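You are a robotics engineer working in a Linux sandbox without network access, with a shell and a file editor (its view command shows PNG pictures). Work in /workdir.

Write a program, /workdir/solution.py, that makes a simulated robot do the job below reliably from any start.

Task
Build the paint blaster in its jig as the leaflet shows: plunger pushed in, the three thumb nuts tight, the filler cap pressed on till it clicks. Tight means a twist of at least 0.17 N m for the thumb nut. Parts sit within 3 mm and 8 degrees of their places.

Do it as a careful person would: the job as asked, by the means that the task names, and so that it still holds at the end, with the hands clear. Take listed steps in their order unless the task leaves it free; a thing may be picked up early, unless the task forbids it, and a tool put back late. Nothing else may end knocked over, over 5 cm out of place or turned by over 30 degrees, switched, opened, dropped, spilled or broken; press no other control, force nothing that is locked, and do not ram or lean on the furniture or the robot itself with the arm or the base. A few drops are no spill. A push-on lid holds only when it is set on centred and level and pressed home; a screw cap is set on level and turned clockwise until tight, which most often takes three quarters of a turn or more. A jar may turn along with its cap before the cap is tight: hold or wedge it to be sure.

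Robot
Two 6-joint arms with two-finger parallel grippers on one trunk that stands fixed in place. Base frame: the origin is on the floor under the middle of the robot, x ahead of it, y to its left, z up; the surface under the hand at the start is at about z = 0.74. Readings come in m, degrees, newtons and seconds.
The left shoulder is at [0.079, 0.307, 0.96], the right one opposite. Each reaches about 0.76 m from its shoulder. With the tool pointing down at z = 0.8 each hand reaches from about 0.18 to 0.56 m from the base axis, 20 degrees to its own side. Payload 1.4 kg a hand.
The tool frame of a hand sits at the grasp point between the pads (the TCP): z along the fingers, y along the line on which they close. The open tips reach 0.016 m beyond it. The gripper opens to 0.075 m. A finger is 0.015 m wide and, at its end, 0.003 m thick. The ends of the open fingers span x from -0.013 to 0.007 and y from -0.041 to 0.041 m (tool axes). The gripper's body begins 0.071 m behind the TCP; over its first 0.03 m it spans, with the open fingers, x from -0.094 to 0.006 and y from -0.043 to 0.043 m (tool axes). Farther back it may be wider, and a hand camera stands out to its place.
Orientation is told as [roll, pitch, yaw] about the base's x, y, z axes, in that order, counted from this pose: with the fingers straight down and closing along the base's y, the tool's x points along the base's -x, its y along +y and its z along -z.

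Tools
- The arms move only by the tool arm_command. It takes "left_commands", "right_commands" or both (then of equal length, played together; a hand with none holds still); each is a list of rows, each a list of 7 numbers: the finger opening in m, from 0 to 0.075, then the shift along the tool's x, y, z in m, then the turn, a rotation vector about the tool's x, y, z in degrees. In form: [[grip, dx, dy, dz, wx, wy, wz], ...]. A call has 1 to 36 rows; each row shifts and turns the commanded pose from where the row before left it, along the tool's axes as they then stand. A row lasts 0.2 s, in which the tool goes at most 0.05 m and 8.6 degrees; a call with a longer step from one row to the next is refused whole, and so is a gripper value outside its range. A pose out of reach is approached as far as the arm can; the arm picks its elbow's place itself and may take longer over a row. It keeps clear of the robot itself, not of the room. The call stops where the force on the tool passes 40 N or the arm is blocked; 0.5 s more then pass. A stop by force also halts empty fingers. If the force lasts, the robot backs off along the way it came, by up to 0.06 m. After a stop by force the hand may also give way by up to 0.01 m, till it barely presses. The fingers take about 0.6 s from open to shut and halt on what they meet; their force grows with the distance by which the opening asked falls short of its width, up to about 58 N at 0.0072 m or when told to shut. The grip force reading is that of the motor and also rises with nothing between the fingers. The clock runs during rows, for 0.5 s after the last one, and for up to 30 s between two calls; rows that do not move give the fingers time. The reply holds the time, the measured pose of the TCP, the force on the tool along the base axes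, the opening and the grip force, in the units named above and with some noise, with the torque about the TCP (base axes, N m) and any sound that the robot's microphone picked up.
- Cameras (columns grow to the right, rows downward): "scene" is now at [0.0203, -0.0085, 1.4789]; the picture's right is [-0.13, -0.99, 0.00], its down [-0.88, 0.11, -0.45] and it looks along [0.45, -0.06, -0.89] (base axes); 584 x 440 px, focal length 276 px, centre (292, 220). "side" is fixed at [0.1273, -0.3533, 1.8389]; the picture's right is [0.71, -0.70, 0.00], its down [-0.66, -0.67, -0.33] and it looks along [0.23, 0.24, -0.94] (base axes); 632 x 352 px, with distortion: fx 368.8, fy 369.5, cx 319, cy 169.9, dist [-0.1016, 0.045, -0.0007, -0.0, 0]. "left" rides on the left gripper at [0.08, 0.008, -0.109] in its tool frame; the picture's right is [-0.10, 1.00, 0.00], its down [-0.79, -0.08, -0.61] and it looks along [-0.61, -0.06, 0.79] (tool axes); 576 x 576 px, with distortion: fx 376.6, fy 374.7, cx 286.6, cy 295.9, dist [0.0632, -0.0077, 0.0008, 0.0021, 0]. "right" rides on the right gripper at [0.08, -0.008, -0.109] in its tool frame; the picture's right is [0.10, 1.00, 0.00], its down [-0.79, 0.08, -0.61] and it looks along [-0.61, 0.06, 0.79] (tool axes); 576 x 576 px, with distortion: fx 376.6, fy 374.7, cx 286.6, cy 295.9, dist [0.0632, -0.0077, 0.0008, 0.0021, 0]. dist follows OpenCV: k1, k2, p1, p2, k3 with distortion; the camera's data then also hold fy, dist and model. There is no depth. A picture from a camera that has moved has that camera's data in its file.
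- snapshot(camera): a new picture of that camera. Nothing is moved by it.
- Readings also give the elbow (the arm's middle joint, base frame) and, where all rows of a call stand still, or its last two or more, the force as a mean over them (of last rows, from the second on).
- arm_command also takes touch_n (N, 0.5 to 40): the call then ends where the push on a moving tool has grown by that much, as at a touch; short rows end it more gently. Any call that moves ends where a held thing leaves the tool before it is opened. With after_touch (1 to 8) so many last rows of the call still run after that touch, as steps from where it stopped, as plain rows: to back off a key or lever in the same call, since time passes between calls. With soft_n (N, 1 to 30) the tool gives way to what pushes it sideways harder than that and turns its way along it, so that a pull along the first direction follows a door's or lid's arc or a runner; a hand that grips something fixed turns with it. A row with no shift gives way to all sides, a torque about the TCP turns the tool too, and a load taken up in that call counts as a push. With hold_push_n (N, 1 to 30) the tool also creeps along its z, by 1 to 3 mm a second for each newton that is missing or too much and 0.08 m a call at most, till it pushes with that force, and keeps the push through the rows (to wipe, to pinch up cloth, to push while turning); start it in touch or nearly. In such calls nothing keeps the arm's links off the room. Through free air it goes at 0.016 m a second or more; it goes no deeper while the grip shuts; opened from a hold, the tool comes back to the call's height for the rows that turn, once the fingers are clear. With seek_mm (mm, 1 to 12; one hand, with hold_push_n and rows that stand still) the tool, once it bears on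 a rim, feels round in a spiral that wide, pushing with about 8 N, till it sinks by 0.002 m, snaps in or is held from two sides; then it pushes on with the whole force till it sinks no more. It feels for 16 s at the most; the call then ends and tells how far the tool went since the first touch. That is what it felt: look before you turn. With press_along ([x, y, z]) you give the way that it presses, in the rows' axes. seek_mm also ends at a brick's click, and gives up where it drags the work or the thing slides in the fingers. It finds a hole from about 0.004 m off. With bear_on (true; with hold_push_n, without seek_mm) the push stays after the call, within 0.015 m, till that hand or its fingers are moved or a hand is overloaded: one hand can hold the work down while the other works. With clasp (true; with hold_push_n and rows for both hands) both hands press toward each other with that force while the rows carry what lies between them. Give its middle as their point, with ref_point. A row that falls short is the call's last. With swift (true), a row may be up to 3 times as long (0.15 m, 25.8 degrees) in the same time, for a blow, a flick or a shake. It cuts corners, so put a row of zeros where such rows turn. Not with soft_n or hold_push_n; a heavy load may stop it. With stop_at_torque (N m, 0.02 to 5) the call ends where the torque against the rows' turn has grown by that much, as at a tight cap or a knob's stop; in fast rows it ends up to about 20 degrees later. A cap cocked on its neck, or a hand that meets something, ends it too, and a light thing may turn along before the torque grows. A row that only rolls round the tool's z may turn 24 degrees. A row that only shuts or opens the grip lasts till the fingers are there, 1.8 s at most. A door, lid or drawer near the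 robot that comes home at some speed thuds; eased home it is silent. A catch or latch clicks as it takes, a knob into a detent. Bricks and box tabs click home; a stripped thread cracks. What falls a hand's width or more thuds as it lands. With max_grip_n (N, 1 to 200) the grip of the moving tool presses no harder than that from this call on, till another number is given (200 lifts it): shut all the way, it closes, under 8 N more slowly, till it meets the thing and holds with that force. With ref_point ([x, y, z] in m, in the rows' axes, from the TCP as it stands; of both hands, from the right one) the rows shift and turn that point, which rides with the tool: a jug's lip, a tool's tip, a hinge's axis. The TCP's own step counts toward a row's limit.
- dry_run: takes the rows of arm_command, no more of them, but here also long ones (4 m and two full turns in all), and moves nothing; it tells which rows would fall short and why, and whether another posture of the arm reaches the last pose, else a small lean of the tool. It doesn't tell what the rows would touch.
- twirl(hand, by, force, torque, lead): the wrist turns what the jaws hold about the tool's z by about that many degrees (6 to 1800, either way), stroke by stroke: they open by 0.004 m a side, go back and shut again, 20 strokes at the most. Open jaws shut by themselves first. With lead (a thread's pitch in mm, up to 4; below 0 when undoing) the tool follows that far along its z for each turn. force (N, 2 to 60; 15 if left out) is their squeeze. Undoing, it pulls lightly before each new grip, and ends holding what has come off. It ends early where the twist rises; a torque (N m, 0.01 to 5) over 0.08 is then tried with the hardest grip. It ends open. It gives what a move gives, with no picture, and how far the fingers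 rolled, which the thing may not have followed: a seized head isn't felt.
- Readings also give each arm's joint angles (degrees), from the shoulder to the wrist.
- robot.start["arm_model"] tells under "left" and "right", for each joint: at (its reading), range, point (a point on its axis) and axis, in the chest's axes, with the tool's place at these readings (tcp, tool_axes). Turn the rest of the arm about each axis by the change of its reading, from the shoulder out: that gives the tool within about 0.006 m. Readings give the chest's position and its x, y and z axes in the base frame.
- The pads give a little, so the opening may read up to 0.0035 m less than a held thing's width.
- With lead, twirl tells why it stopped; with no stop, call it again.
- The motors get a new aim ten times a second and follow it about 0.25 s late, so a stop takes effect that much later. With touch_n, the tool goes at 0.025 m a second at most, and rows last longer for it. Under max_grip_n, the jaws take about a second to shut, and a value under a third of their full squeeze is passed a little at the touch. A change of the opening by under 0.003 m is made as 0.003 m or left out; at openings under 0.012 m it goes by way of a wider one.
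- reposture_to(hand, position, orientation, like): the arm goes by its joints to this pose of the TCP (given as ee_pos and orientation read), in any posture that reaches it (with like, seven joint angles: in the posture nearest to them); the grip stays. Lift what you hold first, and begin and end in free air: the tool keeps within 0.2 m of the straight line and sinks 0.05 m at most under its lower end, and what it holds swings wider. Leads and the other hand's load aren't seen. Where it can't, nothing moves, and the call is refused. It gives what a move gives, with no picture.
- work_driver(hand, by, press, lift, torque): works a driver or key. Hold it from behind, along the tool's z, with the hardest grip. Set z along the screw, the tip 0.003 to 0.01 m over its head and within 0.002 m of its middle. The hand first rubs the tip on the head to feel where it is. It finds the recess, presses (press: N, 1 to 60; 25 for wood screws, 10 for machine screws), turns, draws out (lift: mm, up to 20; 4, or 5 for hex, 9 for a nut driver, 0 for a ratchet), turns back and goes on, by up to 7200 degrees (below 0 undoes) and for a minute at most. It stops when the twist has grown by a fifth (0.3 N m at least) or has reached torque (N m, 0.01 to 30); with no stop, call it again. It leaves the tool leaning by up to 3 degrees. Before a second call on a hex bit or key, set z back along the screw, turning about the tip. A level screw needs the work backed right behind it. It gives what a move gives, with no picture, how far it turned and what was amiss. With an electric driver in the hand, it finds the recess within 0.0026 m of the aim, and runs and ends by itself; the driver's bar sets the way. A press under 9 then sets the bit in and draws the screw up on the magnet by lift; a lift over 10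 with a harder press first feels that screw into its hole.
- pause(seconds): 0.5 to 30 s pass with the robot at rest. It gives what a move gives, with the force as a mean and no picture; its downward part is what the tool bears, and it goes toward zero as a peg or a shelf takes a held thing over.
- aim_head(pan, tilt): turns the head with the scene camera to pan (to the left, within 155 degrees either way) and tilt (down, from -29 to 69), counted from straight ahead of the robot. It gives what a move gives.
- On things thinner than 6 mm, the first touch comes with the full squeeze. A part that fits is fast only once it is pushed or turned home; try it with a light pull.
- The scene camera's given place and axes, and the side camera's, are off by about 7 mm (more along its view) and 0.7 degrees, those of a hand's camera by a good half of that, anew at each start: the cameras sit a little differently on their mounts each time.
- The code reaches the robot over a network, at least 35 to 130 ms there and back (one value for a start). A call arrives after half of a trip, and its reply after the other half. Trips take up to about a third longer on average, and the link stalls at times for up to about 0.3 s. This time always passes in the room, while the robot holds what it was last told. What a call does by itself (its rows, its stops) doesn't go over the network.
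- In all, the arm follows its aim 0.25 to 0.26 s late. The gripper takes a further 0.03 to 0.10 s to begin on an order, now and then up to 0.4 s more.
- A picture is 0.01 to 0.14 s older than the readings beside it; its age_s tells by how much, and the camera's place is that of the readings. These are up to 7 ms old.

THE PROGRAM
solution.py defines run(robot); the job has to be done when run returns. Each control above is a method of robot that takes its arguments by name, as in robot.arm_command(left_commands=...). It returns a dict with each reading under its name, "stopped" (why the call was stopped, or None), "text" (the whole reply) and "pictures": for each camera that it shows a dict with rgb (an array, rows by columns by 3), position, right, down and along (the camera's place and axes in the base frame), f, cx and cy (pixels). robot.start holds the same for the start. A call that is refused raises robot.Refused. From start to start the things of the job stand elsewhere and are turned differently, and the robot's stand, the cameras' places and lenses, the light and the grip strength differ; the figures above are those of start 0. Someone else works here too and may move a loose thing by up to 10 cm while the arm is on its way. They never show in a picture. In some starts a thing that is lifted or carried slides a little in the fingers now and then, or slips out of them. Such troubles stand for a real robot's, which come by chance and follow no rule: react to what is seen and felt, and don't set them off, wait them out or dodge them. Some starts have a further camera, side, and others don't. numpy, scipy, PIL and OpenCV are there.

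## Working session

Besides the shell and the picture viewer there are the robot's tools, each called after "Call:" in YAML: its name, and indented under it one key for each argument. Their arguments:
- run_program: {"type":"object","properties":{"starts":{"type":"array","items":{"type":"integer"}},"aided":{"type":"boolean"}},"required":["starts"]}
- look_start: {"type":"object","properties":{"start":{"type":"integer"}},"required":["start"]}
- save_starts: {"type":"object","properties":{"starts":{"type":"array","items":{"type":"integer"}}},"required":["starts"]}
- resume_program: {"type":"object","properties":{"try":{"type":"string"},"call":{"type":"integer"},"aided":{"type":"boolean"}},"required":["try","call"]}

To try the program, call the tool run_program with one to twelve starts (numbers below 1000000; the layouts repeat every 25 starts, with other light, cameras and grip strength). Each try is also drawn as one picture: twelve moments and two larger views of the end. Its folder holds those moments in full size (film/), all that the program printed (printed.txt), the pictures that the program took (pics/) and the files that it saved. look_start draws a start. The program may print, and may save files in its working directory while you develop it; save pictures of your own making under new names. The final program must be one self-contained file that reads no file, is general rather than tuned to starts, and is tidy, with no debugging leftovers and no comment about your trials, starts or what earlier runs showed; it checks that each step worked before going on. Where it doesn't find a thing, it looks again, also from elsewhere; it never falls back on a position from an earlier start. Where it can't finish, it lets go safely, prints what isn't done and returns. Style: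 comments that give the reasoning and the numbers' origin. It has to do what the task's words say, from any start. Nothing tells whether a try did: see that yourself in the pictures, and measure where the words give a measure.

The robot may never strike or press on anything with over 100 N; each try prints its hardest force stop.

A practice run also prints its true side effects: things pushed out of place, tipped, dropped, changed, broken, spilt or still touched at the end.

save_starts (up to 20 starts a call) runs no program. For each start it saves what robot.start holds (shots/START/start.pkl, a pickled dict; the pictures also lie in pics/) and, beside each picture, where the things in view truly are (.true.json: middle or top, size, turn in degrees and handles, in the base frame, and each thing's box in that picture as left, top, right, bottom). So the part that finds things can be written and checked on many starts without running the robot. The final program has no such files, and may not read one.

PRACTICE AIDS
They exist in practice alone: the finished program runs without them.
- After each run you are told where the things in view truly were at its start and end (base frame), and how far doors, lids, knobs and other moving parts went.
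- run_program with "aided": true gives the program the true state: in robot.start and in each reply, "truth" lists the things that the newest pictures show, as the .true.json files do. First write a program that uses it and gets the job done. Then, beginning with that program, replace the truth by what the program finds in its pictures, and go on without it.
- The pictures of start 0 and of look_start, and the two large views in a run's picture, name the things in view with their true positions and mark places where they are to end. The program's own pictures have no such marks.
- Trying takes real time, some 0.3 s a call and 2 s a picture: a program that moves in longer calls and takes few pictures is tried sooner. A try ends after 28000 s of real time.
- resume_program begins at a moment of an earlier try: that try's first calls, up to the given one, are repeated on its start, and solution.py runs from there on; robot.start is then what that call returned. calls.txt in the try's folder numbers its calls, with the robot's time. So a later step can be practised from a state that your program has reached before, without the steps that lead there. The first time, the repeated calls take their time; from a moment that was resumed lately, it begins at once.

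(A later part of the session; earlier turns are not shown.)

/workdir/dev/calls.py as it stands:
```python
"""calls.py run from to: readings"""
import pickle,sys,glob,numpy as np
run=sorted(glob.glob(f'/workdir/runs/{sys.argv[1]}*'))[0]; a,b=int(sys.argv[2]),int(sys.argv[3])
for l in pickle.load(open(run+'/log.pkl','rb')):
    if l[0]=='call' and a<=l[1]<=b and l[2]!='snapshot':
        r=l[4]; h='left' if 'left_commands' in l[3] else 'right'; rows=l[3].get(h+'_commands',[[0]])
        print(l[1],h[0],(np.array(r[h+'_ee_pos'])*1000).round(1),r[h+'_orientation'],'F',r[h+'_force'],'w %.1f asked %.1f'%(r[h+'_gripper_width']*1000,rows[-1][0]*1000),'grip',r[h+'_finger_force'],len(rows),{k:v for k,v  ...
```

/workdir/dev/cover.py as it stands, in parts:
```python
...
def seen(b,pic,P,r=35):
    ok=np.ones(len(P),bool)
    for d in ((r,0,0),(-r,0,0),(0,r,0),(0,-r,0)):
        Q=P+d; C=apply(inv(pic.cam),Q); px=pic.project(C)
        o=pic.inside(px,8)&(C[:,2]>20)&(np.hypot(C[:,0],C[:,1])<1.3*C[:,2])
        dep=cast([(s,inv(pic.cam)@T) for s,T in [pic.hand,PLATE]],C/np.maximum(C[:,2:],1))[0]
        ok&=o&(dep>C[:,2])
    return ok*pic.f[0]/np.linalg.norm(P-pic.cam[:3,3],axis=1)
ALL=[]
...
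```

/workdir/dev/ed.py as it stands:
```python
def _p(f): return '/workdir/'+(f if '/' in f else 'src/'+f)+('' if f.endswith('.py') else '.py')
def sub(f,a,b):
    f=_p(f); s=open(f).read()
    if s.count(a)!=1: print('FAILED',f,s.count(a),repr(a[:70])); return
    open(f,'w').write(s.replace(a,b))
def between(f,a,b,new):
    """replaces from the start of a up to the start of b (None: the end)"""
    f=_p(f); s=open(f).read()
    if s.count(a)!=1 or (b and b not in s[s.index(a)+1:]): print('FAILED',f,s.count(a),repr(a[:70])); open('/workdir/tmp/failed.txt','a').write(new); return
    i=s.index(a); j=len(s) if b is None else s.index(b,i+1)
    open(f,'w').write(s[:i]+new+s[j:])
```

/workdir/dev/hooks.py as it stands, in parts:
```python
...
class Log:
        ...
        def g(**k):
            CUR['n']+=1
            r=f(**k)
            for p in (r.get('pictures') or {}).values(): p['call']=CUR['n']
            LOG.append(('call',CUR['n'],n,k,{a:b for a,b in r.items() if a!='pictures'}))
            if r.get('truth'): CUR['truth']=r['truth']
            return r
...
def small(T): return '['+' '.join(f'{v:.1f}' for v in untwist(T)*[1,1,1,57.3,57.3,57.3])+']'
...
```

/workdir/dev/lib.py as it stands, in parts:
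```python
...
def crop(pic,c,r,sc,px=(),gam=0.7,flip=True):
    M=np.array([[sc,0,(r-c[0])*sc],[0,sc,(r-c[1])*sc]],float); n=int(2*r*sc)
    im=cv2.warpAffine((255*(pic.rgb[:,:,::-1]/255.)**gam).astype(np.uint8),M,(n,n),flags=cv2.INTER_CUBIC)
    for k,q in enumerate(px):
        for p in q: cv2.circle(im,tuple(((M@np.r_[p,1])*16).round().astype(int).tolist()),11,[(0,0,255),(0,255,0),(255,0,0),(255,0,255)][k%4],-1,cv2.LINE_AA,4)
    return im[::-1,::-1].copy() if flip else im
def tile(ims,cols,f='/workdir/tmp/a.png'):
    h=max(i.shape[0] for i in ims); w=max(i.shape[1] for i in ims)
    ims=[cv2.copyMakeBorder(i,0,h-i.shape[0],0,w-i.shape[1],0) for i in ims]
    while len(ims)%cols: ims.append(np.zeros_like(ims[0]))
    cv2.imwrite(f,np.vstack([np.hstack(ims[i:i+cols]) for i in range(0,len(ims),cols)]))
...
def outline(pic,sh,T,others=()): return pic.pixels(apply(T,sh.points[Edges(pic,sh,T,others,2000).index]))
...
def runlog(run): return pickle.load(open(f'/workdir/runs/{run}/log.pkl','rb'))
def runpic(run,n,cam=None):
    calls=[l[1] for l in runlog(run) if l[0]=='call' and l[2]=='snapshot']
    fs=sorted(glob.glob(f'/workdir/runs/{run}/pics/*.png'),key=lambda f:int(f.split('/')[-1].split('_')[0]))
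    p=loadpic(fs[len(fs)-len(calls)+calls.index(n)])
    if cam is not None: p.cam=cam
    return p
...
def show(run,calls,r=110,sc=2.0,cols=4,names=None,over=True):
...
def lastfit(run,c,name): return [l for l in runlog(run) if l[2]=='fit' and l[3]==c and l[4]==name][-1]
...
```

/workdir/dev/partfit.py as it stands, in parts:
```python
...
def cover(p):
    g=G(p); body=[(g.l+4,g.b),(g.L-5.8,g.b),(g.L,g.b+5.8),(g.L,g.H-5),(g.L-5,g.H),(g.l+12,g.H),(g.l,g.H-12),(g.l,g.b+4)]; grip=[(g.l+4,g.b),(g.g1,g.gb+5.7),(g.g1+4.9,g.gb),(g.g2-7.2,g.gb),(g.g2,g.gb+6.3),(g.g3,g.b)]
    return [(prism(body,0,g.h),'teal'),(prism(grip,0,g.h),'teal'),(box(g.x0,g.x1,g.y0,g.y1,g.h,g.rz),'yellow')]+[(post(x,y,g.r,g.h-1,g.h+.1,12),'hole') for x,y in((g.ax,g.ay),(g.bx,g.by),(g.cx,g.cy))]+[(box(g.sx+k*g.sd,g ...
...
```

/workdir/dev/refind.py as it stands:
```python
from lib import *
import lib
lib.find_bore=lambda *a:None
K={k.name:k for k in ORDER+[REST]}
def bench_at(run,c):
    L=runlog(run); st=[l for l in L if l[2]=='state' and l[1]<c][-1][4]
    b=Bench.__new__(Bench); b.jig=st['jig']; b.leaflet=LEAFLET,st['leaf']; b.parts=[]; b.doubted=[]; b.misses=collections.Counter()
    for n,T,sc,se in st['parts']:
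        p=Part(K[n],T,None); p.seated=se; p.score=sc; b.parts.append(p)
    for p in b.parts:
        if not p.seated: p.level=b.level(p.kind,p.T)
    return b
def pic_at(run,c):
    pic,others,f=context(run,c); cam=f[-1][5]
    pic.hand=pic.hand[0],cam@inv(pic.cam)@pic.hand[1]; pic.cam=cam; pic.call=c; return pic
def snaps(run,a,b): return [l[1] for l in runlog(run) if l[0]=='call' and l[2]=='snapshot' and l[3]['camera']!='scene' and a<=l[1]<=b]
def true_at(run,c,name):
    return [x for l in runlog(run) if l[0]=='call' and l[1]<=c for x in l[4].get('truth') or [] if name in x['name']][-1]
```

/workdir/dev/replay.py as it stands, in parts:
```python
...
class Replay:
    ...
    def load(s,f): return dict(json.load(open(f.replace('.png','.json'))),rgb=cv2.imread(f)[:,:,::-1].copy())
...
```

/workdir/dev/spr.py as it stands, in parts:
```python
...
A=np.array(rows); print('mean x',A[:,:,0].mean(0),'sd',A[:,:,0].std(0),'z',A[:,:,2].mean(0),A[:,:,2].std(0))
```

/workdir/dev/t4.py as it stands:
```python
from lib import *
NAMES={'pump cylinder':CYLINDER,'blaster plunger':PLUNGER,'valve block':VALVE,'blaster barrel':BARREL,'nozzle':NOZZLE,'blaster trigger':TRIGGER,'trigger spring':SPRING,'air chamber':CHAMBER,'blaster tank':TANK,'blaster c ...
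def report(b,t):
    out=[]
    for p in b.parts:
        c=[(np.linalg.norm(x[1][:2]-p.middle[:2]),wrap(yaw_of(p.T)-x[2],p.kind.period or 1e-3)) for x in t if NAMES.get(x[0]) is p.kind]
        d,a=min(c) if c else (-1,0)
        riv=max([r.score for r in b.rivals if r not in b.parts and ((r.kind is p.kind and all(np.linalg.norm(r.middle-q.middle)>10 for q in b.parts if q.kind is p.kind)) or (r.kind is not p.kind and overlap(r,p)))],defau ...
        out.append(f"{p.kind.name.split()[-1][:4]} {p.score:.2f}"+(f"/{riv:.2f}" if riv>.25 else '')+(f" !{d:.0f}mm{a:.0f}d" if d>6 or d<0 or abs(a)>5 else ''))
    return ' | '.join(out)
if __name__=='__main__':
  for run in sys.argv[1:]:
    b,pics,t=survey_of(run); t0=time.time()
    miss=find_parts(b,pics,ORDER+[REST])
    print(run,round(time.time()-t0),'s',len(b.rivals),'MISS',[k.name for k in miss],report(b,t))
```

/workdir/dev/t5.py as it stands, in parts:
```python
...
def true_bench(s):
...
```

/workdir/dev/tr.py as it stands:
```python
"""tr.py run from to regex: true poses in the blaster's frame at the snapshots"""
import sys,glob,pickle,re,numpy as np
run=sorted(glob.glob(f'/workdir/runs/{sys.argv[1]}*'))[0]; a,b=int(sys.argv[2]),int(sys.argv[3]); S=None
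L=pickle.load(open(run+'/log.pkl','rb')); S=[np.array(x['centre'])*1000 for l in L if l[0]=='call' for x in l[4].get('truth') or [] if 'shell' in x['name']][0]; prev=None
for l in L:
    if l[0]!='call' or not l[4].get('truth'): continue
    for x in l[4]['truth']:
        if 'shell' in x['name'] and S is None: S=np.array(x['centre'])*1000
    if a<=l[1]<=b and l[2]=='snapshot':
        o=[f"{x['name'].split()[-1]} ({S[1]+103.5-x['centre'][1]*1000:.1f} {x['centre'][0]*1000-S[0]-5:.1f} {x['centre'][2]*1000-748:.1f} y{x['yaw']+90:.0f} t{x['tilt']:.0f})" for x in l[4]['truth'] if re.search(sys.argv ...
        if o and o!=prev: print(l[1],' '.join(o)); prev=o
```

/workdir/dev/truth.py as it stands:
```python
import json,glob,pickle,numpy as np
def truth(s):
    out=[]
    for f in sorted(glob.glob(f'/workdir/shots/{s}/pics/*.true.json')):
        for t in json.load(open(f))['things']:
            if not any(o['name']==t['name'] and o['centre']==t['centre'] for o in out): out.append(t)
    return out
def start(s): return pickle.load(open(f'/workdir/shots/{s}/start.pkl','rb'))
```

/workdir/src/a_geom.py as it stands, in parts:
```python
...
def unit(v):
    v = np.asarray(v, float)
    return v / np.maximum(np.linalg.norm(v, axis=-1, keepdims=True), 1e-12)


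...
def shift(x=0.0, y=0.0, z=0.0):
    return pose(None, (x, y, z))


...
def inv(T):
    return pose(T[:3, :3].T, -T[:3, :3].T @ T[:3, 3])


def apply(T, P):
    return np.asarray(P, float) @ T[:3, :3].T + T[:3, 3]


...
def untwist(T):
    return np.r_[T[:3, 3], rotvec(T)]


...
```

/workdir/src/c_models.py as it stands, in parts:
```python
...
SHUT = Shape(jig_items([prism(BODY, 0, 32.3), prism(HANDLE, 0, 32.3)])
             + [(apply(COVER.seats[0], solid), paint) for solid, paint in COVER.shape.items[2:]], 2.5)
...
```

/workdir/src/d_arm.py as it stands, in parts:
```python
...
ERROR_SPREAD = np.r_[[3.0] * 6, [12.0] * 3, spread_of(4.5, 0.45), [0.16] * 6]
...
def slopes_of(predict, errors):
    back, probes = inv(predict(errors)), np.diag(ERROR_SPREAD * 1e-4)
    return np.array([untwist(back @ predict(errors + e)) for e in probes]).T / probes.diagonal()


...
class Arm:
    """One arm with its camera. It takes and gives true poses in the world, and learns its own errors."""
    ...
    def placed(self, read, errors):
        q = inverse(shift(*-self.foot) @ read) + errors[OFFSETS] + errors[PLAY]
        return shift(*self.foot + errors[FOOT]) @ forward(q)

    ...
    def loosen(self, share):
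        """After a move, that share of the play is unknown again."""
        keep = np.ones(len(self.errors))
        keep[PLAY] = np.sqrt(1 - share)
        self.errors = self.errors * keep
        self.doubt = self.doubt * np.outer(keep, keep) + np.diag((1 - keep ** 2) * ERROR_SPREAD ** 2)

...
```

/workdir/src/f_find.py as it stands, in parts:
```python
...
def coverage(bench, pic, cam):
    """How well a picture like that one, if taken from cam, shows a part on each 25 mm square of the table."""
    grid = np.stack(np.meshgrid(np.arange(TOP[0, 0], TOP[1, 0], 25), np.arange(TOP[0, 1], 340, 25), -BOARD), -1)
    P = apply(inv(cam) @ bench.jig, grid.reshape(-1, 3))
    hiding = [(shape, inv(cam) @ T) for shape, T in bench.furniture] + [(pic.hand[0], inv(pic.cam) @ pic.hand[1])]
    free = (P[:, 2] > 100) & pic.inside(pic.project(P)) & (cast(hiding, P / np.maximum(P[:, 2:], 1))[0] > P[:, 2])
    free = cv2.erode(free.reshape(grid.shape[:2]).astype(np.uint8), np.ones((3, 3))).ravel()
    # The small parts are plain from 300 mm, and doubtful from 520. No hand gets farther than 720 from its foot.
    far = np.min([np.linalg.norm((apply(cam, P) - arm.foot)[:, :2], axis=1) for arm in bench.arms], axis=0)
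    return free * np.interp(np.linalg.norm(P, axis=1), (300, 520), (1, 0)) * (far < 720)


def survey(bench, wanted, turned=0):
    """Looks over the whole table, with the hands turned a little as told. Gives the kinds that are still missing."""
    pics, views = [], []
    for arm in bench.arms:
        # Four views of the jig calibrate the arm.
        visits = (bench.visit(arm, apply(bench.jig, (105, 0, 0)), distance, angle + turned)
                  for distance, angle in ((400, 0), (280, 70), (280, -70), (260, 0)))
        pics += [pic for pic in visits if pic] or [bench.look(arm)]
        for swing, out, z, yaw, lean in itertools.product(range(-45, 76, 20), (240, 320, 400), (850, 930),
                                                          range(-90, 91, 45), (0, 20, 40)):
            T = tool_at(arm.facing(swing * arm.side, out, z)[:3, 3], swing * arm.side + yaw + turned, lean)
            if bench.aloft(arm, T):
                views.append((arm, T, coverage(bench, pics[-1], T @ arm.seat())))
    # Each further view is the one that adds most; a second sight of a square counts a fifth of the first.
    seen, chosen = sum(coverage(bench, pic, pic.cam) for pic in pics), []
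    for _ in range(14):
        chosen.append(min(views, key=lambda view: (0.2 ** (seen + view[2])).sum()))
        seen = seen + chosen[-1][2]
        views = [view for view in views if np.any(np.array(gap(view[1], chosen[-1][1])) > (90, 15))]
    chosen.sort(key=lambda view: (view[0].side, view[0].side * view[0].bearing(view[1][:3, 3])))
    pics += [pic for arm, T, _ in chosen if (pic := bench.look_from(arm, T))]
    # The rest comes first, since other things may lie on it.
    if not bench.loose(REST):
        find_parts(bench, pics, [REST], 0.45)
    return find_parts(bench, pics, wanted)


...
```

```bash
cd /workdir/dev; ./R <<'E'
from ed import *
between('f_find',"    # The small parts are plain from 300 mm","def survey","""    # Parts stand apart from their neighbours when seen from 40 degrees above, and merge with them at 22.
    sight = apply(cam, P) - cam[:3, 3]
    steep = np.interp(np.degrees(np.arcsin(-unit(sight)[:, 2])), (22, 40), (0, 1))
    # No hand gets farther than 720 mm from its foot.
    far = np.min([np.linalg.norm((apply(cam, P) - arm.foot)[:, :2], axis=1) for arm in bench.arms], axis=0)
    return free * steep * np.interp(np.linalg.norm(P, axis=1), (360, 620), (1, 0)) * (far < 720)


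""")
sub('f_find',"(240, 320, 400), (850, 930),\n                                                          range(-90, 91, 45), (0, 20, 40))","(240, 320, 400, 460), (880, 940, 1000),\n                                                          range(-90, 91, 45), (-20, 0, 20))")
sub('cover.py' and 'dev/cover.py',"return ok*pic.f[0]/np.linalg.norm(P-pic.cam[:3,3],axis=1)","d=np.linalg.norm(P-pic.cam[:3,3],axis=1); return ok*pic.f[0]/d*((pic.cam[2,3]-P[:,2])/d>0.53)")
E
time python cover.py
```

```text
0 5 [430.   19.5] 22 none 1 far 6 second<0.65 6 [[737.0, 119.0], [666.0, 148.0], [282.0, -218.0], [384.0, -322.0], [535.0, -357.0], [534.0, -383.0]]
1 5 [380.   19.5] 22 none 1 far 7 second<0.65 23 [[196.0, -430.0], [687.0, 119.0], [574.0, -273.0], [616.0, 148.0], [630.0, 171.0], [571.0, -19.0]]
2 4 [480.   69.5] 22 none 2 far 17 second<0.65 14 [[668.0, -8.0], [651.0, -188.0], [660.0, -191.0], [787.0, 169.0], [674.0, -223.0], [785.0, -350.0]]
3 5 [480.  219.5] 22 none 1 far 30 second<0.65 27 [[668.0, 142.0], [666.0, 51.0], [715.0, -112.0], [664.0, 37.0], [660.0, -41.0], [729.0, -272.0]]
5 5 [380.  119.5] 22 none 1 far 3 second<0.65 25 [[512.0, 505.0], [687.0, 219.0], [567.0, 21.0]]
10 5 [380.  169.5] 22 none 1 far 22 second<0.65 15 [[568.0, 92.0], [465.0, 303.0], [488.0, 268.0], [409.0, 246.0], [498.0, 281.0], [511.0, 281.0]]
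13 5 [380.  169.5] 22 none 0 far 8 second<0.65 21 [[568.0, 92.0], [244.0, 239.0], [687.0, 269.0], [496.0, -440.0], [603.0, -22.0], [694.0, 344.0]]
19 5 [430.  220.5] 22 none 0 far 6 second<0.65 20 [[538.0, 319.0], [548.0, 332.0], [543.0, 324.0], [534.0, 317.0], [744.0, 395.0], [551.0, 323.0]]
23 5 [430.   69.5] 22 none 1 far 2 second<0.65 12 [[246.0, -380.0], [735.0, -350.0]]
left [342.07  33.62 998.29] [-43.  22.  73.  70.   0.   1.]
left [385.28 -49.53 897.65] [-47.  47.  56.  68.  12.  54.]
left [440.21  10.24 897.65] [-37.  50.  51.  75. -14. -74.]
left [398.58 -17.57 880.87] [-43.  41.  70.  54.   0.   1.]
right [333.52 -93.98 998.28] [37. 11. 87. 66. -0. -1.]
right [423.62 -44.34 904.74] [40. 46. 58. 76.  0. 65.]
right [432.97 -25.01 904.74] [ 31.  47.  56.  77.   0. -85.]
right [421.59 -33.98 885.72] [40. 53. 48. 78.  0. 36.]
right [ 518.05 -260.01 1000.  ] [ 5. 36. 52. 72.  0.  0.]
right [ 298.89 -279.18 1000.  ] [ 5.  3. 97. 80.  0.  0.]
right [ 458.28 -265.24  940.  ] [ -1.  30.  76.  74.   0. -84.]
right [ 368.9  -382.92  940.  ] [-20.  18.  93.  69.   0. -40.]
right [ 504.13 -419.16  940.  ] [-15.  34.  70.  57.   0.   0.]
right [ 321.93 -483.64  940.  ] [-30.  18.  93.  69.   0.  40.]
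right [ 436.61 -563.95  940.  ] [-36.  37.  64.  65.  14.  45.]
right [ 289.23 -627.76  940.  ] [-51.  37.  64.  79.   0.  41.]
left [422.32 130.85 940.  ] [-27.  29.  76.  76.  20.  92.]
left [518.05 259.81 940.  ] [-5. 34. 70. 57.  0.  0.]
left [458.28 265.04 940.  ] [-7. 29. 76. 76. 20. 92.]
left [504.13 418.96 940.  ] [15. 34. 70. 57. -0. -0.]
left [ 291.62  362.02 1000.  ] [15.  3. 97. 80.  0. -0.]
left [387.46 529.33 940.  ] [ 29.  30.  76.  74.   0. -84.]
real	0m42.645s
user	0m42.290s
sys	0m0.182s
```

```bash
cd /workdir/dev; ./R <<'E'
from t5 import *
D=[]
for s in range(25):
    b=true_bench(s)
    for p in b.parts:
        x,y,_=apply(inv(b.leaflet[1]),p.middle)
        if abs(y)<260: D.append((round(x),round(y),s,p.kind.name))
print(sorted(D)[-8:])
E
W=200 ./P 029_start163 0 9999 'PLAN|AGAIN|nudge|take thumb|FOUND' | sed -n '/PLAN cover/,$p' | head -60; python tr.py 029_start163 300 900 'nut' | cut -c1-150 | head -30
```

```text
[(-43, -152, 10, 'air chamber'), (-40, -34, 15, 'filler cap'), (-38, -200, 21, 'trigger'), (-37, -87, 15, 'thumb nut'), (-25, -226, 1, 'trigger'), (-24, 234, 8, 'spring'), (-10, 256, 10, 'plunger'), (47, 204, 7, 'plunger')]
320 PLAN cover left -12 15 True
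332 AGAIN cover stopped in row 5 (left hand): the held thing left the tool; the commanded pose is now the measured one
339 FOUND [('cover', [303, 426, 753], (0.7), True)] MISSING []
339 PLAN cover left -12 15 True
370 PLAN thumb nut left 0 23.40 True
373 take thumb nut 22 0.65 [-0.1 -0.6 1.1 0 0.1 2.9]
375 take thumb nut 0 0.13 [4.2 1.6 0.6 0 0 0.8]
375 AGAIN thumb nut the thumb nut is not where it was
383 FOUND [('thumb nut', [271, -147, 746], (0.75), True)] MISSING []
383 PLAN thumb nut left 0 23.40 True
386 take thumb nut 22 0.68 [-0.9 -0.7 0.8 0 0 -0.6]
388 take thumb nut 0 0.13 [4 2.2 0.7 0 0 -1.2]
388 AGAIN thumb nut the thumb nut is not where it was
396 FOUND [('thumb nut', [271, -146, 746], (0.62), True)] MISSING []
396 PLAN thumb nut left 0 23.40 True
399 take thumb nut 22 0.64 [-0.7 -1 0.9 -0.1 0.1 1.2]
401 take thumb nut 0 0.13 [2 3.3 0.5 0 0 0.2]
401 AGAIN thumb nut the thumb nut is not where it was
409 FOUND [('thumb nut', [271, -146, 746], (0.49), False), ('thumb nut', [271, -146, 746], (0.49), False), ('thumb nut', [271, -147, 746], (0.5), True), ('thumb nut', [572, 69, 746], 0, False)] MISSIN
409 PLAN thumb nut left 0 23.40 True
412 take thumb nut 22 0.61 [-1.1 -0.4 0.7 -0.1 0.1 1]
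414 take thumb nut 0 0.10 [4.2 1.9 0.4 0 0 0.1]
414 AGAIN thumb nut the thumb nut is not where it was
422 FOUND [('thumb nut', [271, -146, 746], (0.39), False), ('thumb nut', [271, -146, 746], (0.39), False), ('thumb nut', [272, -147, 746], (0.39), False)] MISSING ['thumb nut']
424 FOUND [('thumb nut', [271, -146, 746], (0.39), False), ('thumb nut', [271, -146, 746], (0.39), False), ('thumb nut', [270, -147, 746], (0.39), False)] MISSING ['thumb nut']
426 FOUND [('thumb nut', [271, -146, 746], (0.4), True), ('thumb nut', [271, -146, 746], (0.4), False), ('thumb nut', [270, -147, 746], (0.4), False)] MISSING []
426 PLAN thumb nut left 0 23.40 True
429 take thumb nut 22 0.63 [-0.3 -1.1 0.9 -0.1 0 -0.2]
431 take thumb nut 0 0.63 [6 -2.8 3.4 0 0.1 1]
476 PLAN thumb nut right 0 23.40 True
478 take thumb nut 22 0.71 [-0.1 1.5 1 0 0.2 -1]
480 take thumb nut 0 0.77 [0.3 0.3 0.8 0 0.2 -0.9]
530 PLAN thumb nut left -24 23.40 True
533 take thumb nut 22 0.00 [0.2 -0.3 0 0 0 -0]
533 AGAIN thumb nut the thumb nut is not where it was
540 FOUND [('thumb nut', [547, -47, 746], (0.77), True)] MISSING []
540 PLAN thumb nut right 20 23.40 False
543 take thumb nut 22 0.75 [-0.3 -0.4 0.6 -0.1 0.1 -2]
545 take thumb nut 0 0.70 [-0.3 0.5 1.1 -0.1 0.1 -1.4]
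558 PLAN thumb nut left 0 23.40 True
561 take thumb nut 22 0.64 [-2.5 -3.1 2.6 0.1 0.1 0.8]
563 take thumb nut 0 0.62 [-0.2 1.9 2.3 0 0.1 -2.7]
614 PLAN filler cap left 28 23 True
302 nut (142.5 191.0 -3.0 y-59 t0) nut (408.5 18.0 -3.0 y26 t0) nut (327.5 -113.0 -3.0 y-54 t0)
437 nut (142.5 191.0 -3.0 y-59 t0) nut (408.5 18.0 -3.0 y26 t0) nut (326.5 -112.0 26.0 y-54 t0)
439 nut (142.5 191.0 -3.0 y-59 t0) nut (408.5 18.0 -3.0 y26 t0) nut (16.5 55.0 74.0 y-83 t1)
441 nut (142.5 191.0 -3.0 y-59 t0) nut (408.5 18.0 -3.0 y26 t0) nut (15.5 55.0 55.0 y-83 t0)
474 nut (142.5 191.0 -3.0 y-59 t0) nut (408.5 18.0 -3.0 y26 t0) nut (17.5 54.0 40.0 y222 t0)
486 nut (142.5 191.0 -3.0 y-59 t0) nut (408.5 18.0 27.0 y27 t0) nut (17.5 54.0 40.0 y222 t0)
488 nut (142.5 191.0 -3.0 y-59 t0) nut (207.5 33.0 72.0 y103 t1) nut (17.5 54.0 40.0 y222 t0)
490 nut (142.5 191.0 -3.0 y-59 t0) nut (206.5 32.0 50.0 y104 t0) nut (17.5 54.0 40.0 y222 t0)
492 nut (142.5 191.0 -3.0 y-59 t0) nut (205.5 31.0 52.0 y104 t0) nut (17.5 54.0 40.0 y222 t0)
528 nut (142.5 191.0 -3.0 y-59 t0) nut (204.5 33.0 40.0 y78 t0) nut (16.5 55.0 40.0 y222 t0)
533 nut (229.5 166.0 -2.0 y-71 t0) nut (204.5 33.0 40.0 y78 t0) nut (16.5 55.0 40.0 y222 t0)
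552 nut (226.5 164.0 25.0 y-71 t1) nut (204.5 33.0 40.0 y78 t0) nut (16.5 55.0 40.0 y222 t0)
554 nut (319.5 -69.0 19.0 y12 t0) nut (204.5 33.0 40.0 y78 t0) nut (16.5 55.0 40.0 y222 t0)
561 nut (322.5 -76.0 -2.0 y12 t0) nut (204.5 33.0 40.0 y78 t0) nut (16.5 55.0 40.0 y222 t0)
569 nut (322.5 -75.0 27.0 y12 t0) nut (204.5 33.0 40.0 y78 t0) nut (16.5 55.0 40.0 y222 t0)
571 nut (6.5 -67.0 80.0 y-7 t1) nut (204.5 33.0 40.0 y78 t0) nut (16.5 55.0 40.0 y222 t0)
573 nut (9.5 -69.0 55.0 y-7 t0) nut (204.5 33.0 40.0 y78 t0) nut (16.5 55.0 40.0 y222 t0)
575 nut (8.5 -69.0 55.0 y-7 t0) nut (204.5 33.0 40.0 y78 t0) nut (16.5 55.0 40.0 y222 t0)
577 nut (7.5 -66.0 55.0 y-7 t0) nut (204.5 33.0 40.0 y78 t0) nut (16.5 55.0 40.0 y222 t0)
612 nut (7.5 -65.0 40.0 y-33 t0) nut (204.5 33.0 40.0 y78 t0) nut (16.5 55.0 40.0 y222 t0)
643 nut (7.5 -67.0 40.0 y-32 t0) nut (204.5 33.0 40.0 y79 t0) nut (15.5 53.0 40.0 y222 t0)
```

```bash
cd /workdir/dev; python - <<'E'
from refind import *
show('029_start163',[373,375,388,429,431],r=110,sc=1.8,cols=3,names=['thumb nut'])
for l in runlog('029_start163'):
    if l[2]=='fit' and l[3] in (373,375,429,431): print(l[3],l[4],small(inv(l[6])@l[7]),round(l[8],2),round(l[9],2),round(l[10]))
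    if l[2]=='learn' and l[1] in (373,375,429,431): print(l[1],l[4],small(inv(l[7])@l[8]))
E
python calls.py 029_start163 371 376
```

```text
373 seat [ 0.12 -0.09  0.96  0.03 -0.02  0.01]
373 jig [ 0.98 -0.98  1.63 -0.43  0.16 -0.15] 0.72 0.12 374
373 camera [ 0.35 -0.26  2.21 -0.24 -0.22 -0.36]
373 thumb nut [-0.54 -1.01  2.3  -0.04  0.08  2.99] 0.65 1.0 198
375 seat [ 0.12 -0.06  0.86  0.03 -0.03  0.01]
375 jig [ -8.16 -16.71 -13.75  -1.84  -0.54   0.94] 0.53 0.1 378
375 camera [-8.98  2.7  -4.14 -1.73 -1.24  0.23]
375 thumb nut [ 4.15  1.54  0.8  -0.01  0.02  0.84] 0.13 1.0 230
429 seat [ 0.12 -0.04  0.81  0.04 -0.02  0.01]
429 jig [ 1.79  0.29  4.11 -0.16  0.52 -0.14] 0.75 0.13 360
429 camera [ 2.17  0.69  2.1   0.19 -0.31 -0.42]
429 thumb nut [-0.7  -1.42  1.88 -0.07  0.04 -0.25] 0.63 1.0 209
431 seat [ 0.11 -0.04  0.75  0.04 -0.02  0.  ]
431 jig [-5.06 -7.76 -5.98 -1.23  0.38  0.41] 0.59 0.11 372
431 camera [-3.53  2.86 -3.97 -0.74 -1.08 -0.32]
431 thumb nut [ 4.76 -3.93  6.81 -0.05  0.03  0.66] 0.63 1.0 241
371 r [ 220.2 -473.6  983. ] [0.9, -0.1, -44.4] F [0.1, 0.4, -0.2] w 74.5 asked 75.0 grip 0.0 19   
372 l [ 261.4 -169.5  813.2] [-2.8, 1.8, 40.8] F [-2.4, 4.9, -0.3] w 45.1 asked 45.4 grip 0.1 25   
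374 l [ 258.3 -167.9  782.7] [-2.4, 2.2, 43.7] F [1.1, -1.2, -0.8] w 45.1 asked 45.4 grip 0.0 5   
376 l [ 257.9 -167.4  781.5] [-2.2, 2.2, 43.8] F [0.6, -0.9, -0.1] w 45.1 asked 45.4 grip 0.0 4   
```

View /workdir/tmp/a.png

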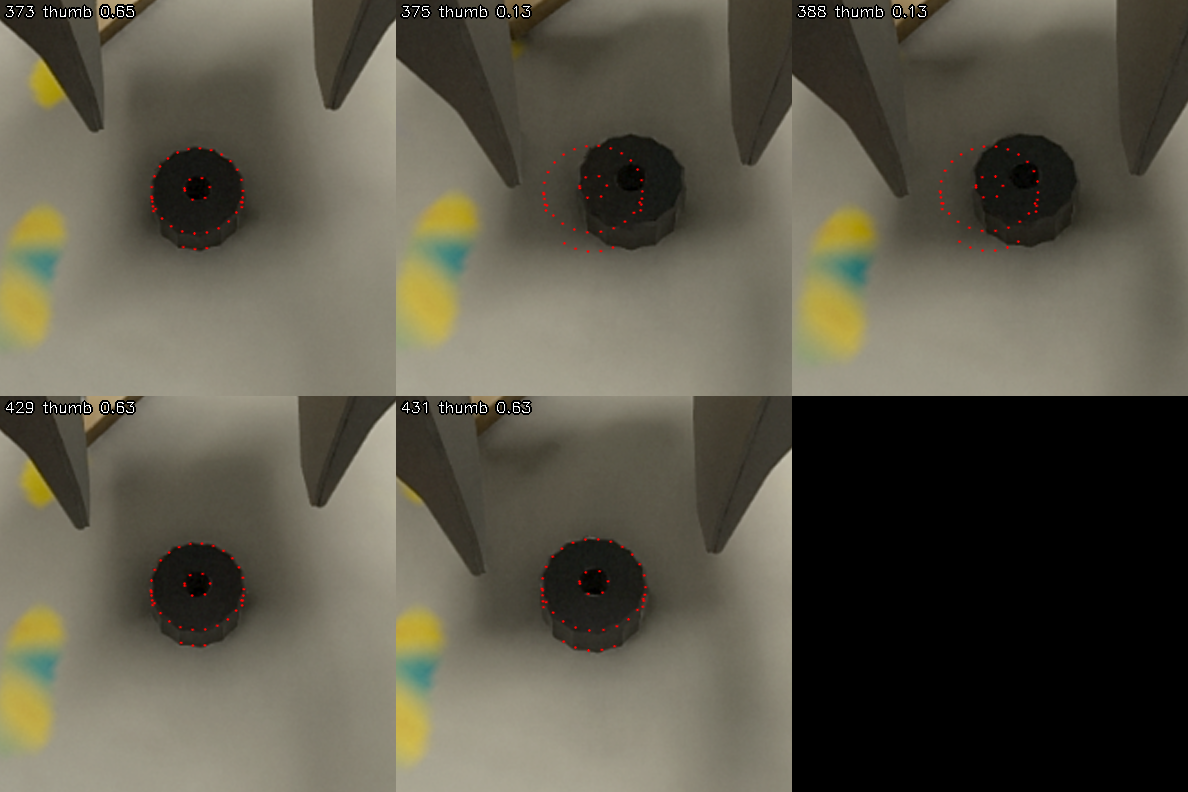

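```bash
cd /workdir/dev; cat replay.py | head -50; python - <<'E'
from refind import *
ims=[]
for c in (373,375):
    f=lastfit('029_start163',c,'jig'); pic=runpic('029_start163',c,f[5])
    ims.append(crop(pic,pic.size/2,288,1.2,[outline(pic,SHUT,f[7]),outline(pic,SHUT,f[6])]))
tile(ims,2)
E
```

```text
"""replay.py run...: the survey of a logged run through the present code (cached up to the pictures)"""
from t4 import *
from truth import start
import os
class Done(Exception): pass
class Replay:
    Refused=ZeroDivisionError
    def __init__(s,run):
        s.run=run; s.L=[l for l in runlog(run) if l[0]=='call']; s.n=0
        st=[l for l in runlog(run) if l[2]=='start']
        s.start=dict(st[0][3]) if st else dict(start(int(run.split('start')[1])%25))
        s.fs=sorted(glob.glob(f'/workdir/runs/{run}/pics/*.png'),key=lambda f:int(f.split('/')[-1].split('_')[0]))
        s.start['pictures']={f.split('_')[-1][:-4]:s.load(f) for f in s.fs if f.split('/')[-1].startswith('000')}
        s.fs=s.fs[len(s.fs)-sum(l[2]=='snapshot' for l in s.L):]
    def load(s,f): return dict(json.load(open(f.replace('.png','.json'))),rgb=cv2.imread(f)[:,:,::-1].copy())
    def __getattr__(s,name):
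        def g(**k):
            nxt=[i for i in range(s.n,len(s.L)) if s.L[i][2]=='snapshot'][0]
            if name!='snapshot': return dict(s.L[nxt-1][4])
            l=s.L[nxt]; s.n=nxt+1; r=dict(l[4])
            if k.get('camera')!=l[3].get('camera'): raise Done(f'{l[1]} {l[2]} {name}')
            if name=='snapshot': r['pictures']={k['camera']:dict(s.load(s.fs.pop(0)),call=l[1])}
            return r
        return g
def logged_survey(run):
    """bench and pictures as the run had them, from its notes"""
    L=runlog(run); r=Replay(run); b=Bench(r); st=[l for l in L if l[2]=='state']
    end=[l[1] for l in L if l[2]=='say' and l[3].startswith(('FOUND','BORE','bore'))][0]
    b.jig=st[0][4]['jig']; b.leaflet=LEAFLET,st[0][4]['leaf']; pics=[]
    for l in L:
        if l[0]=='call' and l[1]<=end and l[2]=='snapshot' and l[3]['camera']!='scene':
            f=[x for x in L if x[2]=='fit' and x[3]==l[1]]
            a=st[0][4]['arms'][l[3]['camera']=='right']
            p=runpic(run,l[1],f[-1][5]); p.call=l[1]
            p.hand=hand_shape(75,'fingers roots body'),p.cam@inv(a['told_seat']@twist(a['errors'][SEAT])); pics.append(p)
    t={}
    for l in L:
        if l[0]=='call' and l[1]<=end:
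            for x in l[4].get('truth') or []: t[x['name'],str(x['centre'])]=x
    t=list(t.values())
    if not t:
        from truth import truth; t=truth(int(run.split('start')[1])%25)
    S=[x for x in t if 'shell' in x['name']][0]['centre']
    M=b.jig@inv(flat(S[0]*1000,S[1]*1000,748,-90)@shift(-103.5,5,0))
    return b,pics[:18],[(x['name'],apply(M,np.array(x['centre'])*1000),x['yaw']+yaw_of(M),x['tilt']) for x in t]
if __name__=='__main__':
  import lib
  lib.find_bore=lambda *a:None
  for run in sys.argv[1:]:
    run=RUN(run); b,pics,t=survey_of(run) if run.startswith('013') else logged_survey(run); t0=time.time()
```

View /workdir/tmp/a.png

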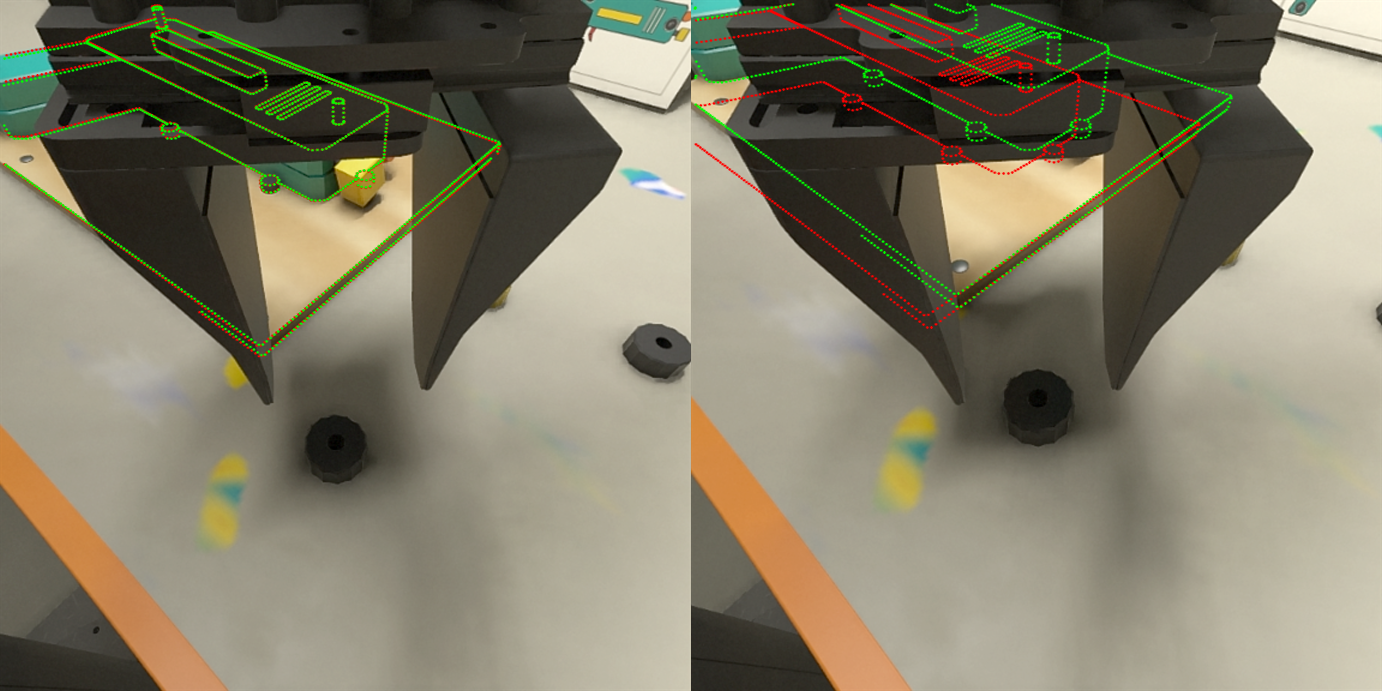

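```bash
cd /workdir/dev; cat > gate.py <<'E'
from refind import *
R=[]
for run in sorted(glob.glob('/workdir/runs/02[6-9]*')):
    run=run.split('/')[-1]
    try: L=pickle.load(open(f'/workdir/runs/{run}/log.pkl','rb'))
    except Exception: continue
    doubt={}; n=collections.Counter(); fit=None
    r=type('R',(),{})(); arms={}
    for l in L:
        if l[2]=='fit' and l[4]=='jig': fit=l
        if l[2] in('learn','loosen'):
            a=arms.get(l[3])
            if a is None:
                a=arms[l[3]]=Arm.__new__(Arm); a.errors,a.doubt=np.zeros(21),np.diag(ERROR_SPREAD**2)
            if l[2]=='loosen': a.loosen(l[4]); continue
            _,_,_,name,what,a.read,a.errors,pred,seen,cover,a.width,a.told_seat,a.foot=l
            if what=='<lambda>':
                tips = np.array([(x, y * a.width, 16) for x in (-11, 7) for y in (-0.5, 0.5)]); tip = shift(*tips[apply(a.tool, tips)[:, 2].argmin()])
                p=lambda e: shift(*(a.placed(a.read, e) @ tip)[:3, 3])
            else: p=getattr(a,what)
            H=slopes_of(p,a.errors); S=H@a.doubt@H.T+cover; y=untwist(inv(pred)@seen); g=a.doubt@H.T@np.linalg.inv(S); a.doubt=a.doubt-g@H@a.doubt
            if what=='camera':
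                n[name]+=1; R.append((run[-3:],l[1],n[name],fit[8],fit[9],fit[10],np.sqrt(y@np.linalg.solve(S,y)),np.linalg.norm((H@g@y)[:3])))
pickle.dump(R,open('/workdir/tmp/gate.pkl','wb'))
E
time python gate.py; python - <<'E'
import pickle,numpy as np
np.set_printoptions(precision=1,suppress=True,linewidth=200)
R=pickle.load(open('/workdir/tmp/gate.pkl','rb')); A=np.array([r[2:] for r in R])
for lo,hi in ((300,400),(400,500),(500,700),(700,1000),(1000,2000),(2000,1e5)):
    m=(A[:,3]>=lo)&(A[:,3]<hi); print(lo,hi,m.sum(),np.percentile(A[m,4],[50,90,99,100]),np.percentile(A[m&(A[:,0]>6),5],[50,90,99,100]))
for r in sorted(R,key=lambda r:-r[6])[:40]: print(r[:3],np.array(r[3:])*(100,100,1,1,1))
E
```

```text
300 400 231 [ 2.   3.7  9.4 10.7] [ 1.5  3.   9.8 11.2]
400 500 229 [1.8 3.7 9.7 9.8] [1.1 2.4 4.2 6. ]
500 700 320 [ 2.1  3.7  6.3 11.1] [1.2 2.3 3.7 7.7]
700 1000 487 [ 2.1  4.   6.6 47.8] [ 1.2  2.5  4.4 23.8]
1000 2000 1977 [ 2.1  4.3  7.2 46.5] [ 1.2  2.4  4.  26.7]
2000 100000.0 34 [ 2.8  8.2 16.8 17. ] [1.5 2.9 4.1 4.1]
('143', 802, 96) [ 30.9  45.3 954.   47.8  23.8]
('143', 758, 92) [  15.4   49.7 1122.    46.5   16.1]
('143', 812, 98) [  22.4   50.6 1196.6   46.3   16.5]
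('143', 754, 91) [  36.    58.6 1379.2   44.6   13.8]
('143', 624, 86) [  21.8   58.7 1446.6   43.5   22.9]
('143', 798, 95) [  37.8   67.2 1177.    39.9   11.2]
('143', 752, 90) [  26.9   70.6 1431.5   37.3    5.7]
('143', 667, 78) [  37.4   59.9 1558.3   34.8   26.7]
('143', 821, 81) [  15.6   59.7 1367.5   33.9   25.9]
('143', 788, 93) [ 34.   44.1 909.9  19.3   9.4]
('134', 608, 81) [  60.1   45.5 2056.    17.     2.9]
('134', 610, 82) [  59.1   44.7 2101.9   16.4    2. ]
('134', 606, 80) [  55.5   50.9 2062.5   12.8    1.8]
('143', 740, 89) [ 41.7  24.6 568.3  11.1   7.7]
('163', 375, 36) [ 53.2   9.8 378.4  10.7  11.2]
('163', 388, 38) [ 55.6  12.4 378.3  10.4  10.3]
('163', 414, 42) [ 56.2  11.5 380.5  10.   10.9]
('116', 431, 56) [ 43.4   7.7 492.1   9.8   6. ]
('143', 850, 99) [ 46.7  24.6 482.1   9.8   3.4]
('143', 796, 94) [ 40.6  24.5 480.7   9.8   4.2]
('143', 894, 101) [ 38.1  29.5 631.3   9.7   6.4]
('143', 696, 87) [ 42.8  21.5 424.    9.6   3.5]
('139', 493, 45) [  47.6   32.7 2041.     9.     4.1]
('119', 492, 55) [  58.4   36.  1585.8    8.2    3.5]
('131', 535, 64) [  50.3   35.  1242.1    8.     2.8]
('163', 401, 40) [ 60.4  11.  367.9   7.8   7.8]
('143', 884, 100) [ 42.9   4.6 446.2   7.7   2.4]
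('132', 411, 46) [  50.5   42.7 1511.1    7.7    3.4]
('119', 571, 30) [  46.1   57.3 1497.     7.6    2.5]
('140', 671, 70) [  61.7   48.5 1579.     7.6    2.3]
('134', 473, 64) [  65.2   44.6 1742.8    7.5    2.1]
('139', 633, 60) [ 76.5  13.6 964.7   7.4   3.6]
('142', 595, 59) [  47.9   48.8 1299.5    7.4    3.3]
('139', 546, 54) [  58.2   37.6 1282.7    7.4    0.5]
('131', 471, 57) [  47.1   34.4 1530.     7.3    3.1]
('130', 547, 55) [  51.5   62.7 1980.2    7.2    2.2]
('132', 564, 62) [  53.7   35.7 1259.4    7.2    3.3]
('131', 537, 65) [  50.2   39.7 1436.2    7.2    1.6]
('140', 498, 60) [  64.9   51.3 1620.4    7.2    2.8]
('140', 669, 69) [  64.6   43.2 1690.     7.1    1.1]
real	0m29.068s
user	0m28.701s
sys	0m0.184s
```

```bash
cd /workdir/dev; W=160 ./P 029_start140 0 9999 | sed -n '/PLAN trigger/,/PLAN tank/p' | head -48;  python tr.py 029_start140 300 400 'blaster trigger|spring' | cut -c1-150 | head -20
```

```text
295 PLAN trigger right 20 16.40 True
298 take trigger 22 0.76 [0.1 0.6 -0.7 0.1 0 -1.7]
300 take trigger 0 0.66 [-0.1 0.3 -0.8 0.2 0.1 0.2]
301 touched -1.80
302 at [-1.5 1 1.2 0.1 0.3 -0.2]
303 width 14.80 16.40
305 held 0.63 [0.2 -0.1 -0.2 0 0 1.1] 0.64 [0 -0.1 -0.5 0 0.3 1.2] 14.80 True
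307 held 0.46 [0 -0.1 0 0 0 -0.1] 0.45 [0.1 -0.1 0.2 0.1 -0.2 -0.1] 14.80 True
309 held 0.48 [-0.1 -0.1 0.1 0.1 0 -0] 0.49 [0.3 -0.1 0.4 0.1 -0.8 0] 14.80 True
309 off [-0.1 -3 -2.7 0.1 -0.1 0.1]
311 held 0.46 [-0.1 -0.1 0.2 0 0 0] 0.47 [0.4 0 0.6 0 -0.5 -0] 14.80 True
311 off [-1.4 -0.3 0 0.2 0 -0.1]
312 down [0.1 0.8 14.3 0 0.2 -0.1] [-1.7 -1.8  0. ]
313 down [-0.7 1.1 11.1 0.1 0.1 -0.1] [-1.5 -2.8 -0.6]
314 down [0 1.3 5.8 0.1 0 -0.2] [-2.1 -2.  -1.3]
315 down [-0.9 1.1 3.5 0.2 0.2 0] [-0.1  0.7 -0.5]
316 down [-1.1 0.9 2.8 0.2 0.3 0] [-1.2 -1.2  0.3]
317 ring [3.5, 5, 6.5, 8] [-1 1 2.7 -0.1 0.1 0] [-3.1 -4.   1. ]
318 down [-0.5 2.1 3.6 0.1 0.1 -0.1] [-2.  -0.6 -0.7]
319 ring [5, 6.5, 8] [-1.2 1 3.8 0.1 0.3 -0] [2.9 3.1 2. ]
320 down [-1.1 1.4 3.5 0.4 0.2 0] [-1.1 -0.9  0.6]
321 ring [6.5, 8] [-1.5 0 3 -0.2 0 0.3] [-3.4 -5.5  0.8]
322 down [-1 0.8 3.1 0 0 0.1] [-4.2 -4.   2. ]
323 ring [8] [-0.4 1.6 3.5 0 0.4 0.1] [2.2 2.9 0.6]
324 down [-0.6 1.4 3.6 0.1 0 0.1] [0.2 1.3 0.8]
325 ring [] [-0.6 1.2 3.2 0.2 0.5 0] [-1.3 -1.9  0.8]
326 down [-0.5 2 4.1 0.1 0.3 -0] [3.2 3.8 0.8]
326 AGAIN trigger the trigger does not go down
329 held 0.63 [-0.1 0 0 0 0 0.1] 0.63 [-0.3 -0.1 -0.3 0 0.5 0.2] 14.80 True
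330 laid [-1.9 -6.1 -0.7 -1 0.5 -0.3] [ 0.8  0.3 -1.7]
340 FOUND [('trigger', [390, -207, 746], (0.64), True)] MISSING []
340 PLAN trigger right 10 16.40 True
342 take trigger 22 0.75 [-0.5 0.4 -0.1 -0.1 0.1 -0]
344 take trigger 0 0.62 [0.2 0.3 -0.1 -0.2 0.1 -0.1]
345 touched -0.42
346 at [0.3 -0.4 0.9 -0.1 0.1 -0.1]
347 width 14.80 16.40
349 held 0.67 [1.2 -0.1 -0.4 -0.1 0 -2.3] 0.68 [1.3 -0.1 -0.1 -0.1 -0.8 -2.3] 14.80 True
351 held 0.59 [-0.1 -0.1 0 0 0 -0.2] 0.61 [0 -0.1 0.5 0 -1.3 -0.2] 14.80 True
353 held 0.67 [0 -0.1 0.1 0 0 -0.1] 0.67 [0.1 -0.1 0 0 0.5 -0] 14.80 True
353 off [1.2 -1.3 -2.7 -0.1 -0.1 -0.1]
354 down [0.3 0.5 12.7 0.1 0.2 -0] [-1.  -1.3  0.2]
355 down [0.3 0.2 9.1 0.2 0.1 -0] [1.5 2.8 0. ]
356 down [-0.1 0.9 8.5 0.2 0.4 0] [ 3.3  4.9 -1. ]
357 ring [3.5, 5, 6.5, 8] [-0.4 -0.1 6.5 0.1 0.1 -0.2] [2.6 2.2 0.1]
358 down [-0.6 -0.1 2.4 0.3 0.4 -0.2] [3.3 3.2 0.3]
359 push [0.1 -0.5 1.3 0.1 0.1 -0.2] [-2.4 -1.5  0.9]
363 RESULT trigger 0.80 0.86 [ 0.58 -0.07 -0.02  0.84 -0.18  1.69] True
300 trigger (318.5 188.0 -2.0 y50 t0) spring (38.5 29.0 17.0 y0 t2)
305 trigger (316.5 188.0 26.0 y52 t0) spring (38.5 29.0 17.0 y0 t2)
307 trigger (58.5 2.0 53.0 y0 t0) spring (38.5 29.0 17.0 y0 t2)
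309 trigger (58.5 2.0 34.0 y0 t0) spring (38.5 29.0 17.0 y0 t2)
311 trigger (57.5 4.0 36.0 y0 t0) spring (38.5 29.0 17.0 y0 t2)
329 trigger (320.5 13.0 19.0 y49 t0) spring (38.5 31.0 17.0 y0 t0)
338 trigger (325.5 6.0 -2.0 y49 t0) spring (38.5 31.0 17.0 y0 t0)
349 trigger (326.5 10.0 31.0 y46 t1) spring (38.5 31.0 17.0 y0 t0)
351 trigger (60.5 3.0 52.0 y-1 t1) spring (38.5 31.0 17.0 y0 t0)
353 trigger (59.5 4.0 33.0 y-1 t1) spring (38.5 31.0 17.0 y0 t0)
363 trigger (59.5 4.0 17.0 y1 t1) spring (38.5 30.0 17.0 y0 t0)
399 trigger (58.5 4.0 17.0 y1 t1) spring (38.5 30.0 17.0 y0 t0)
```

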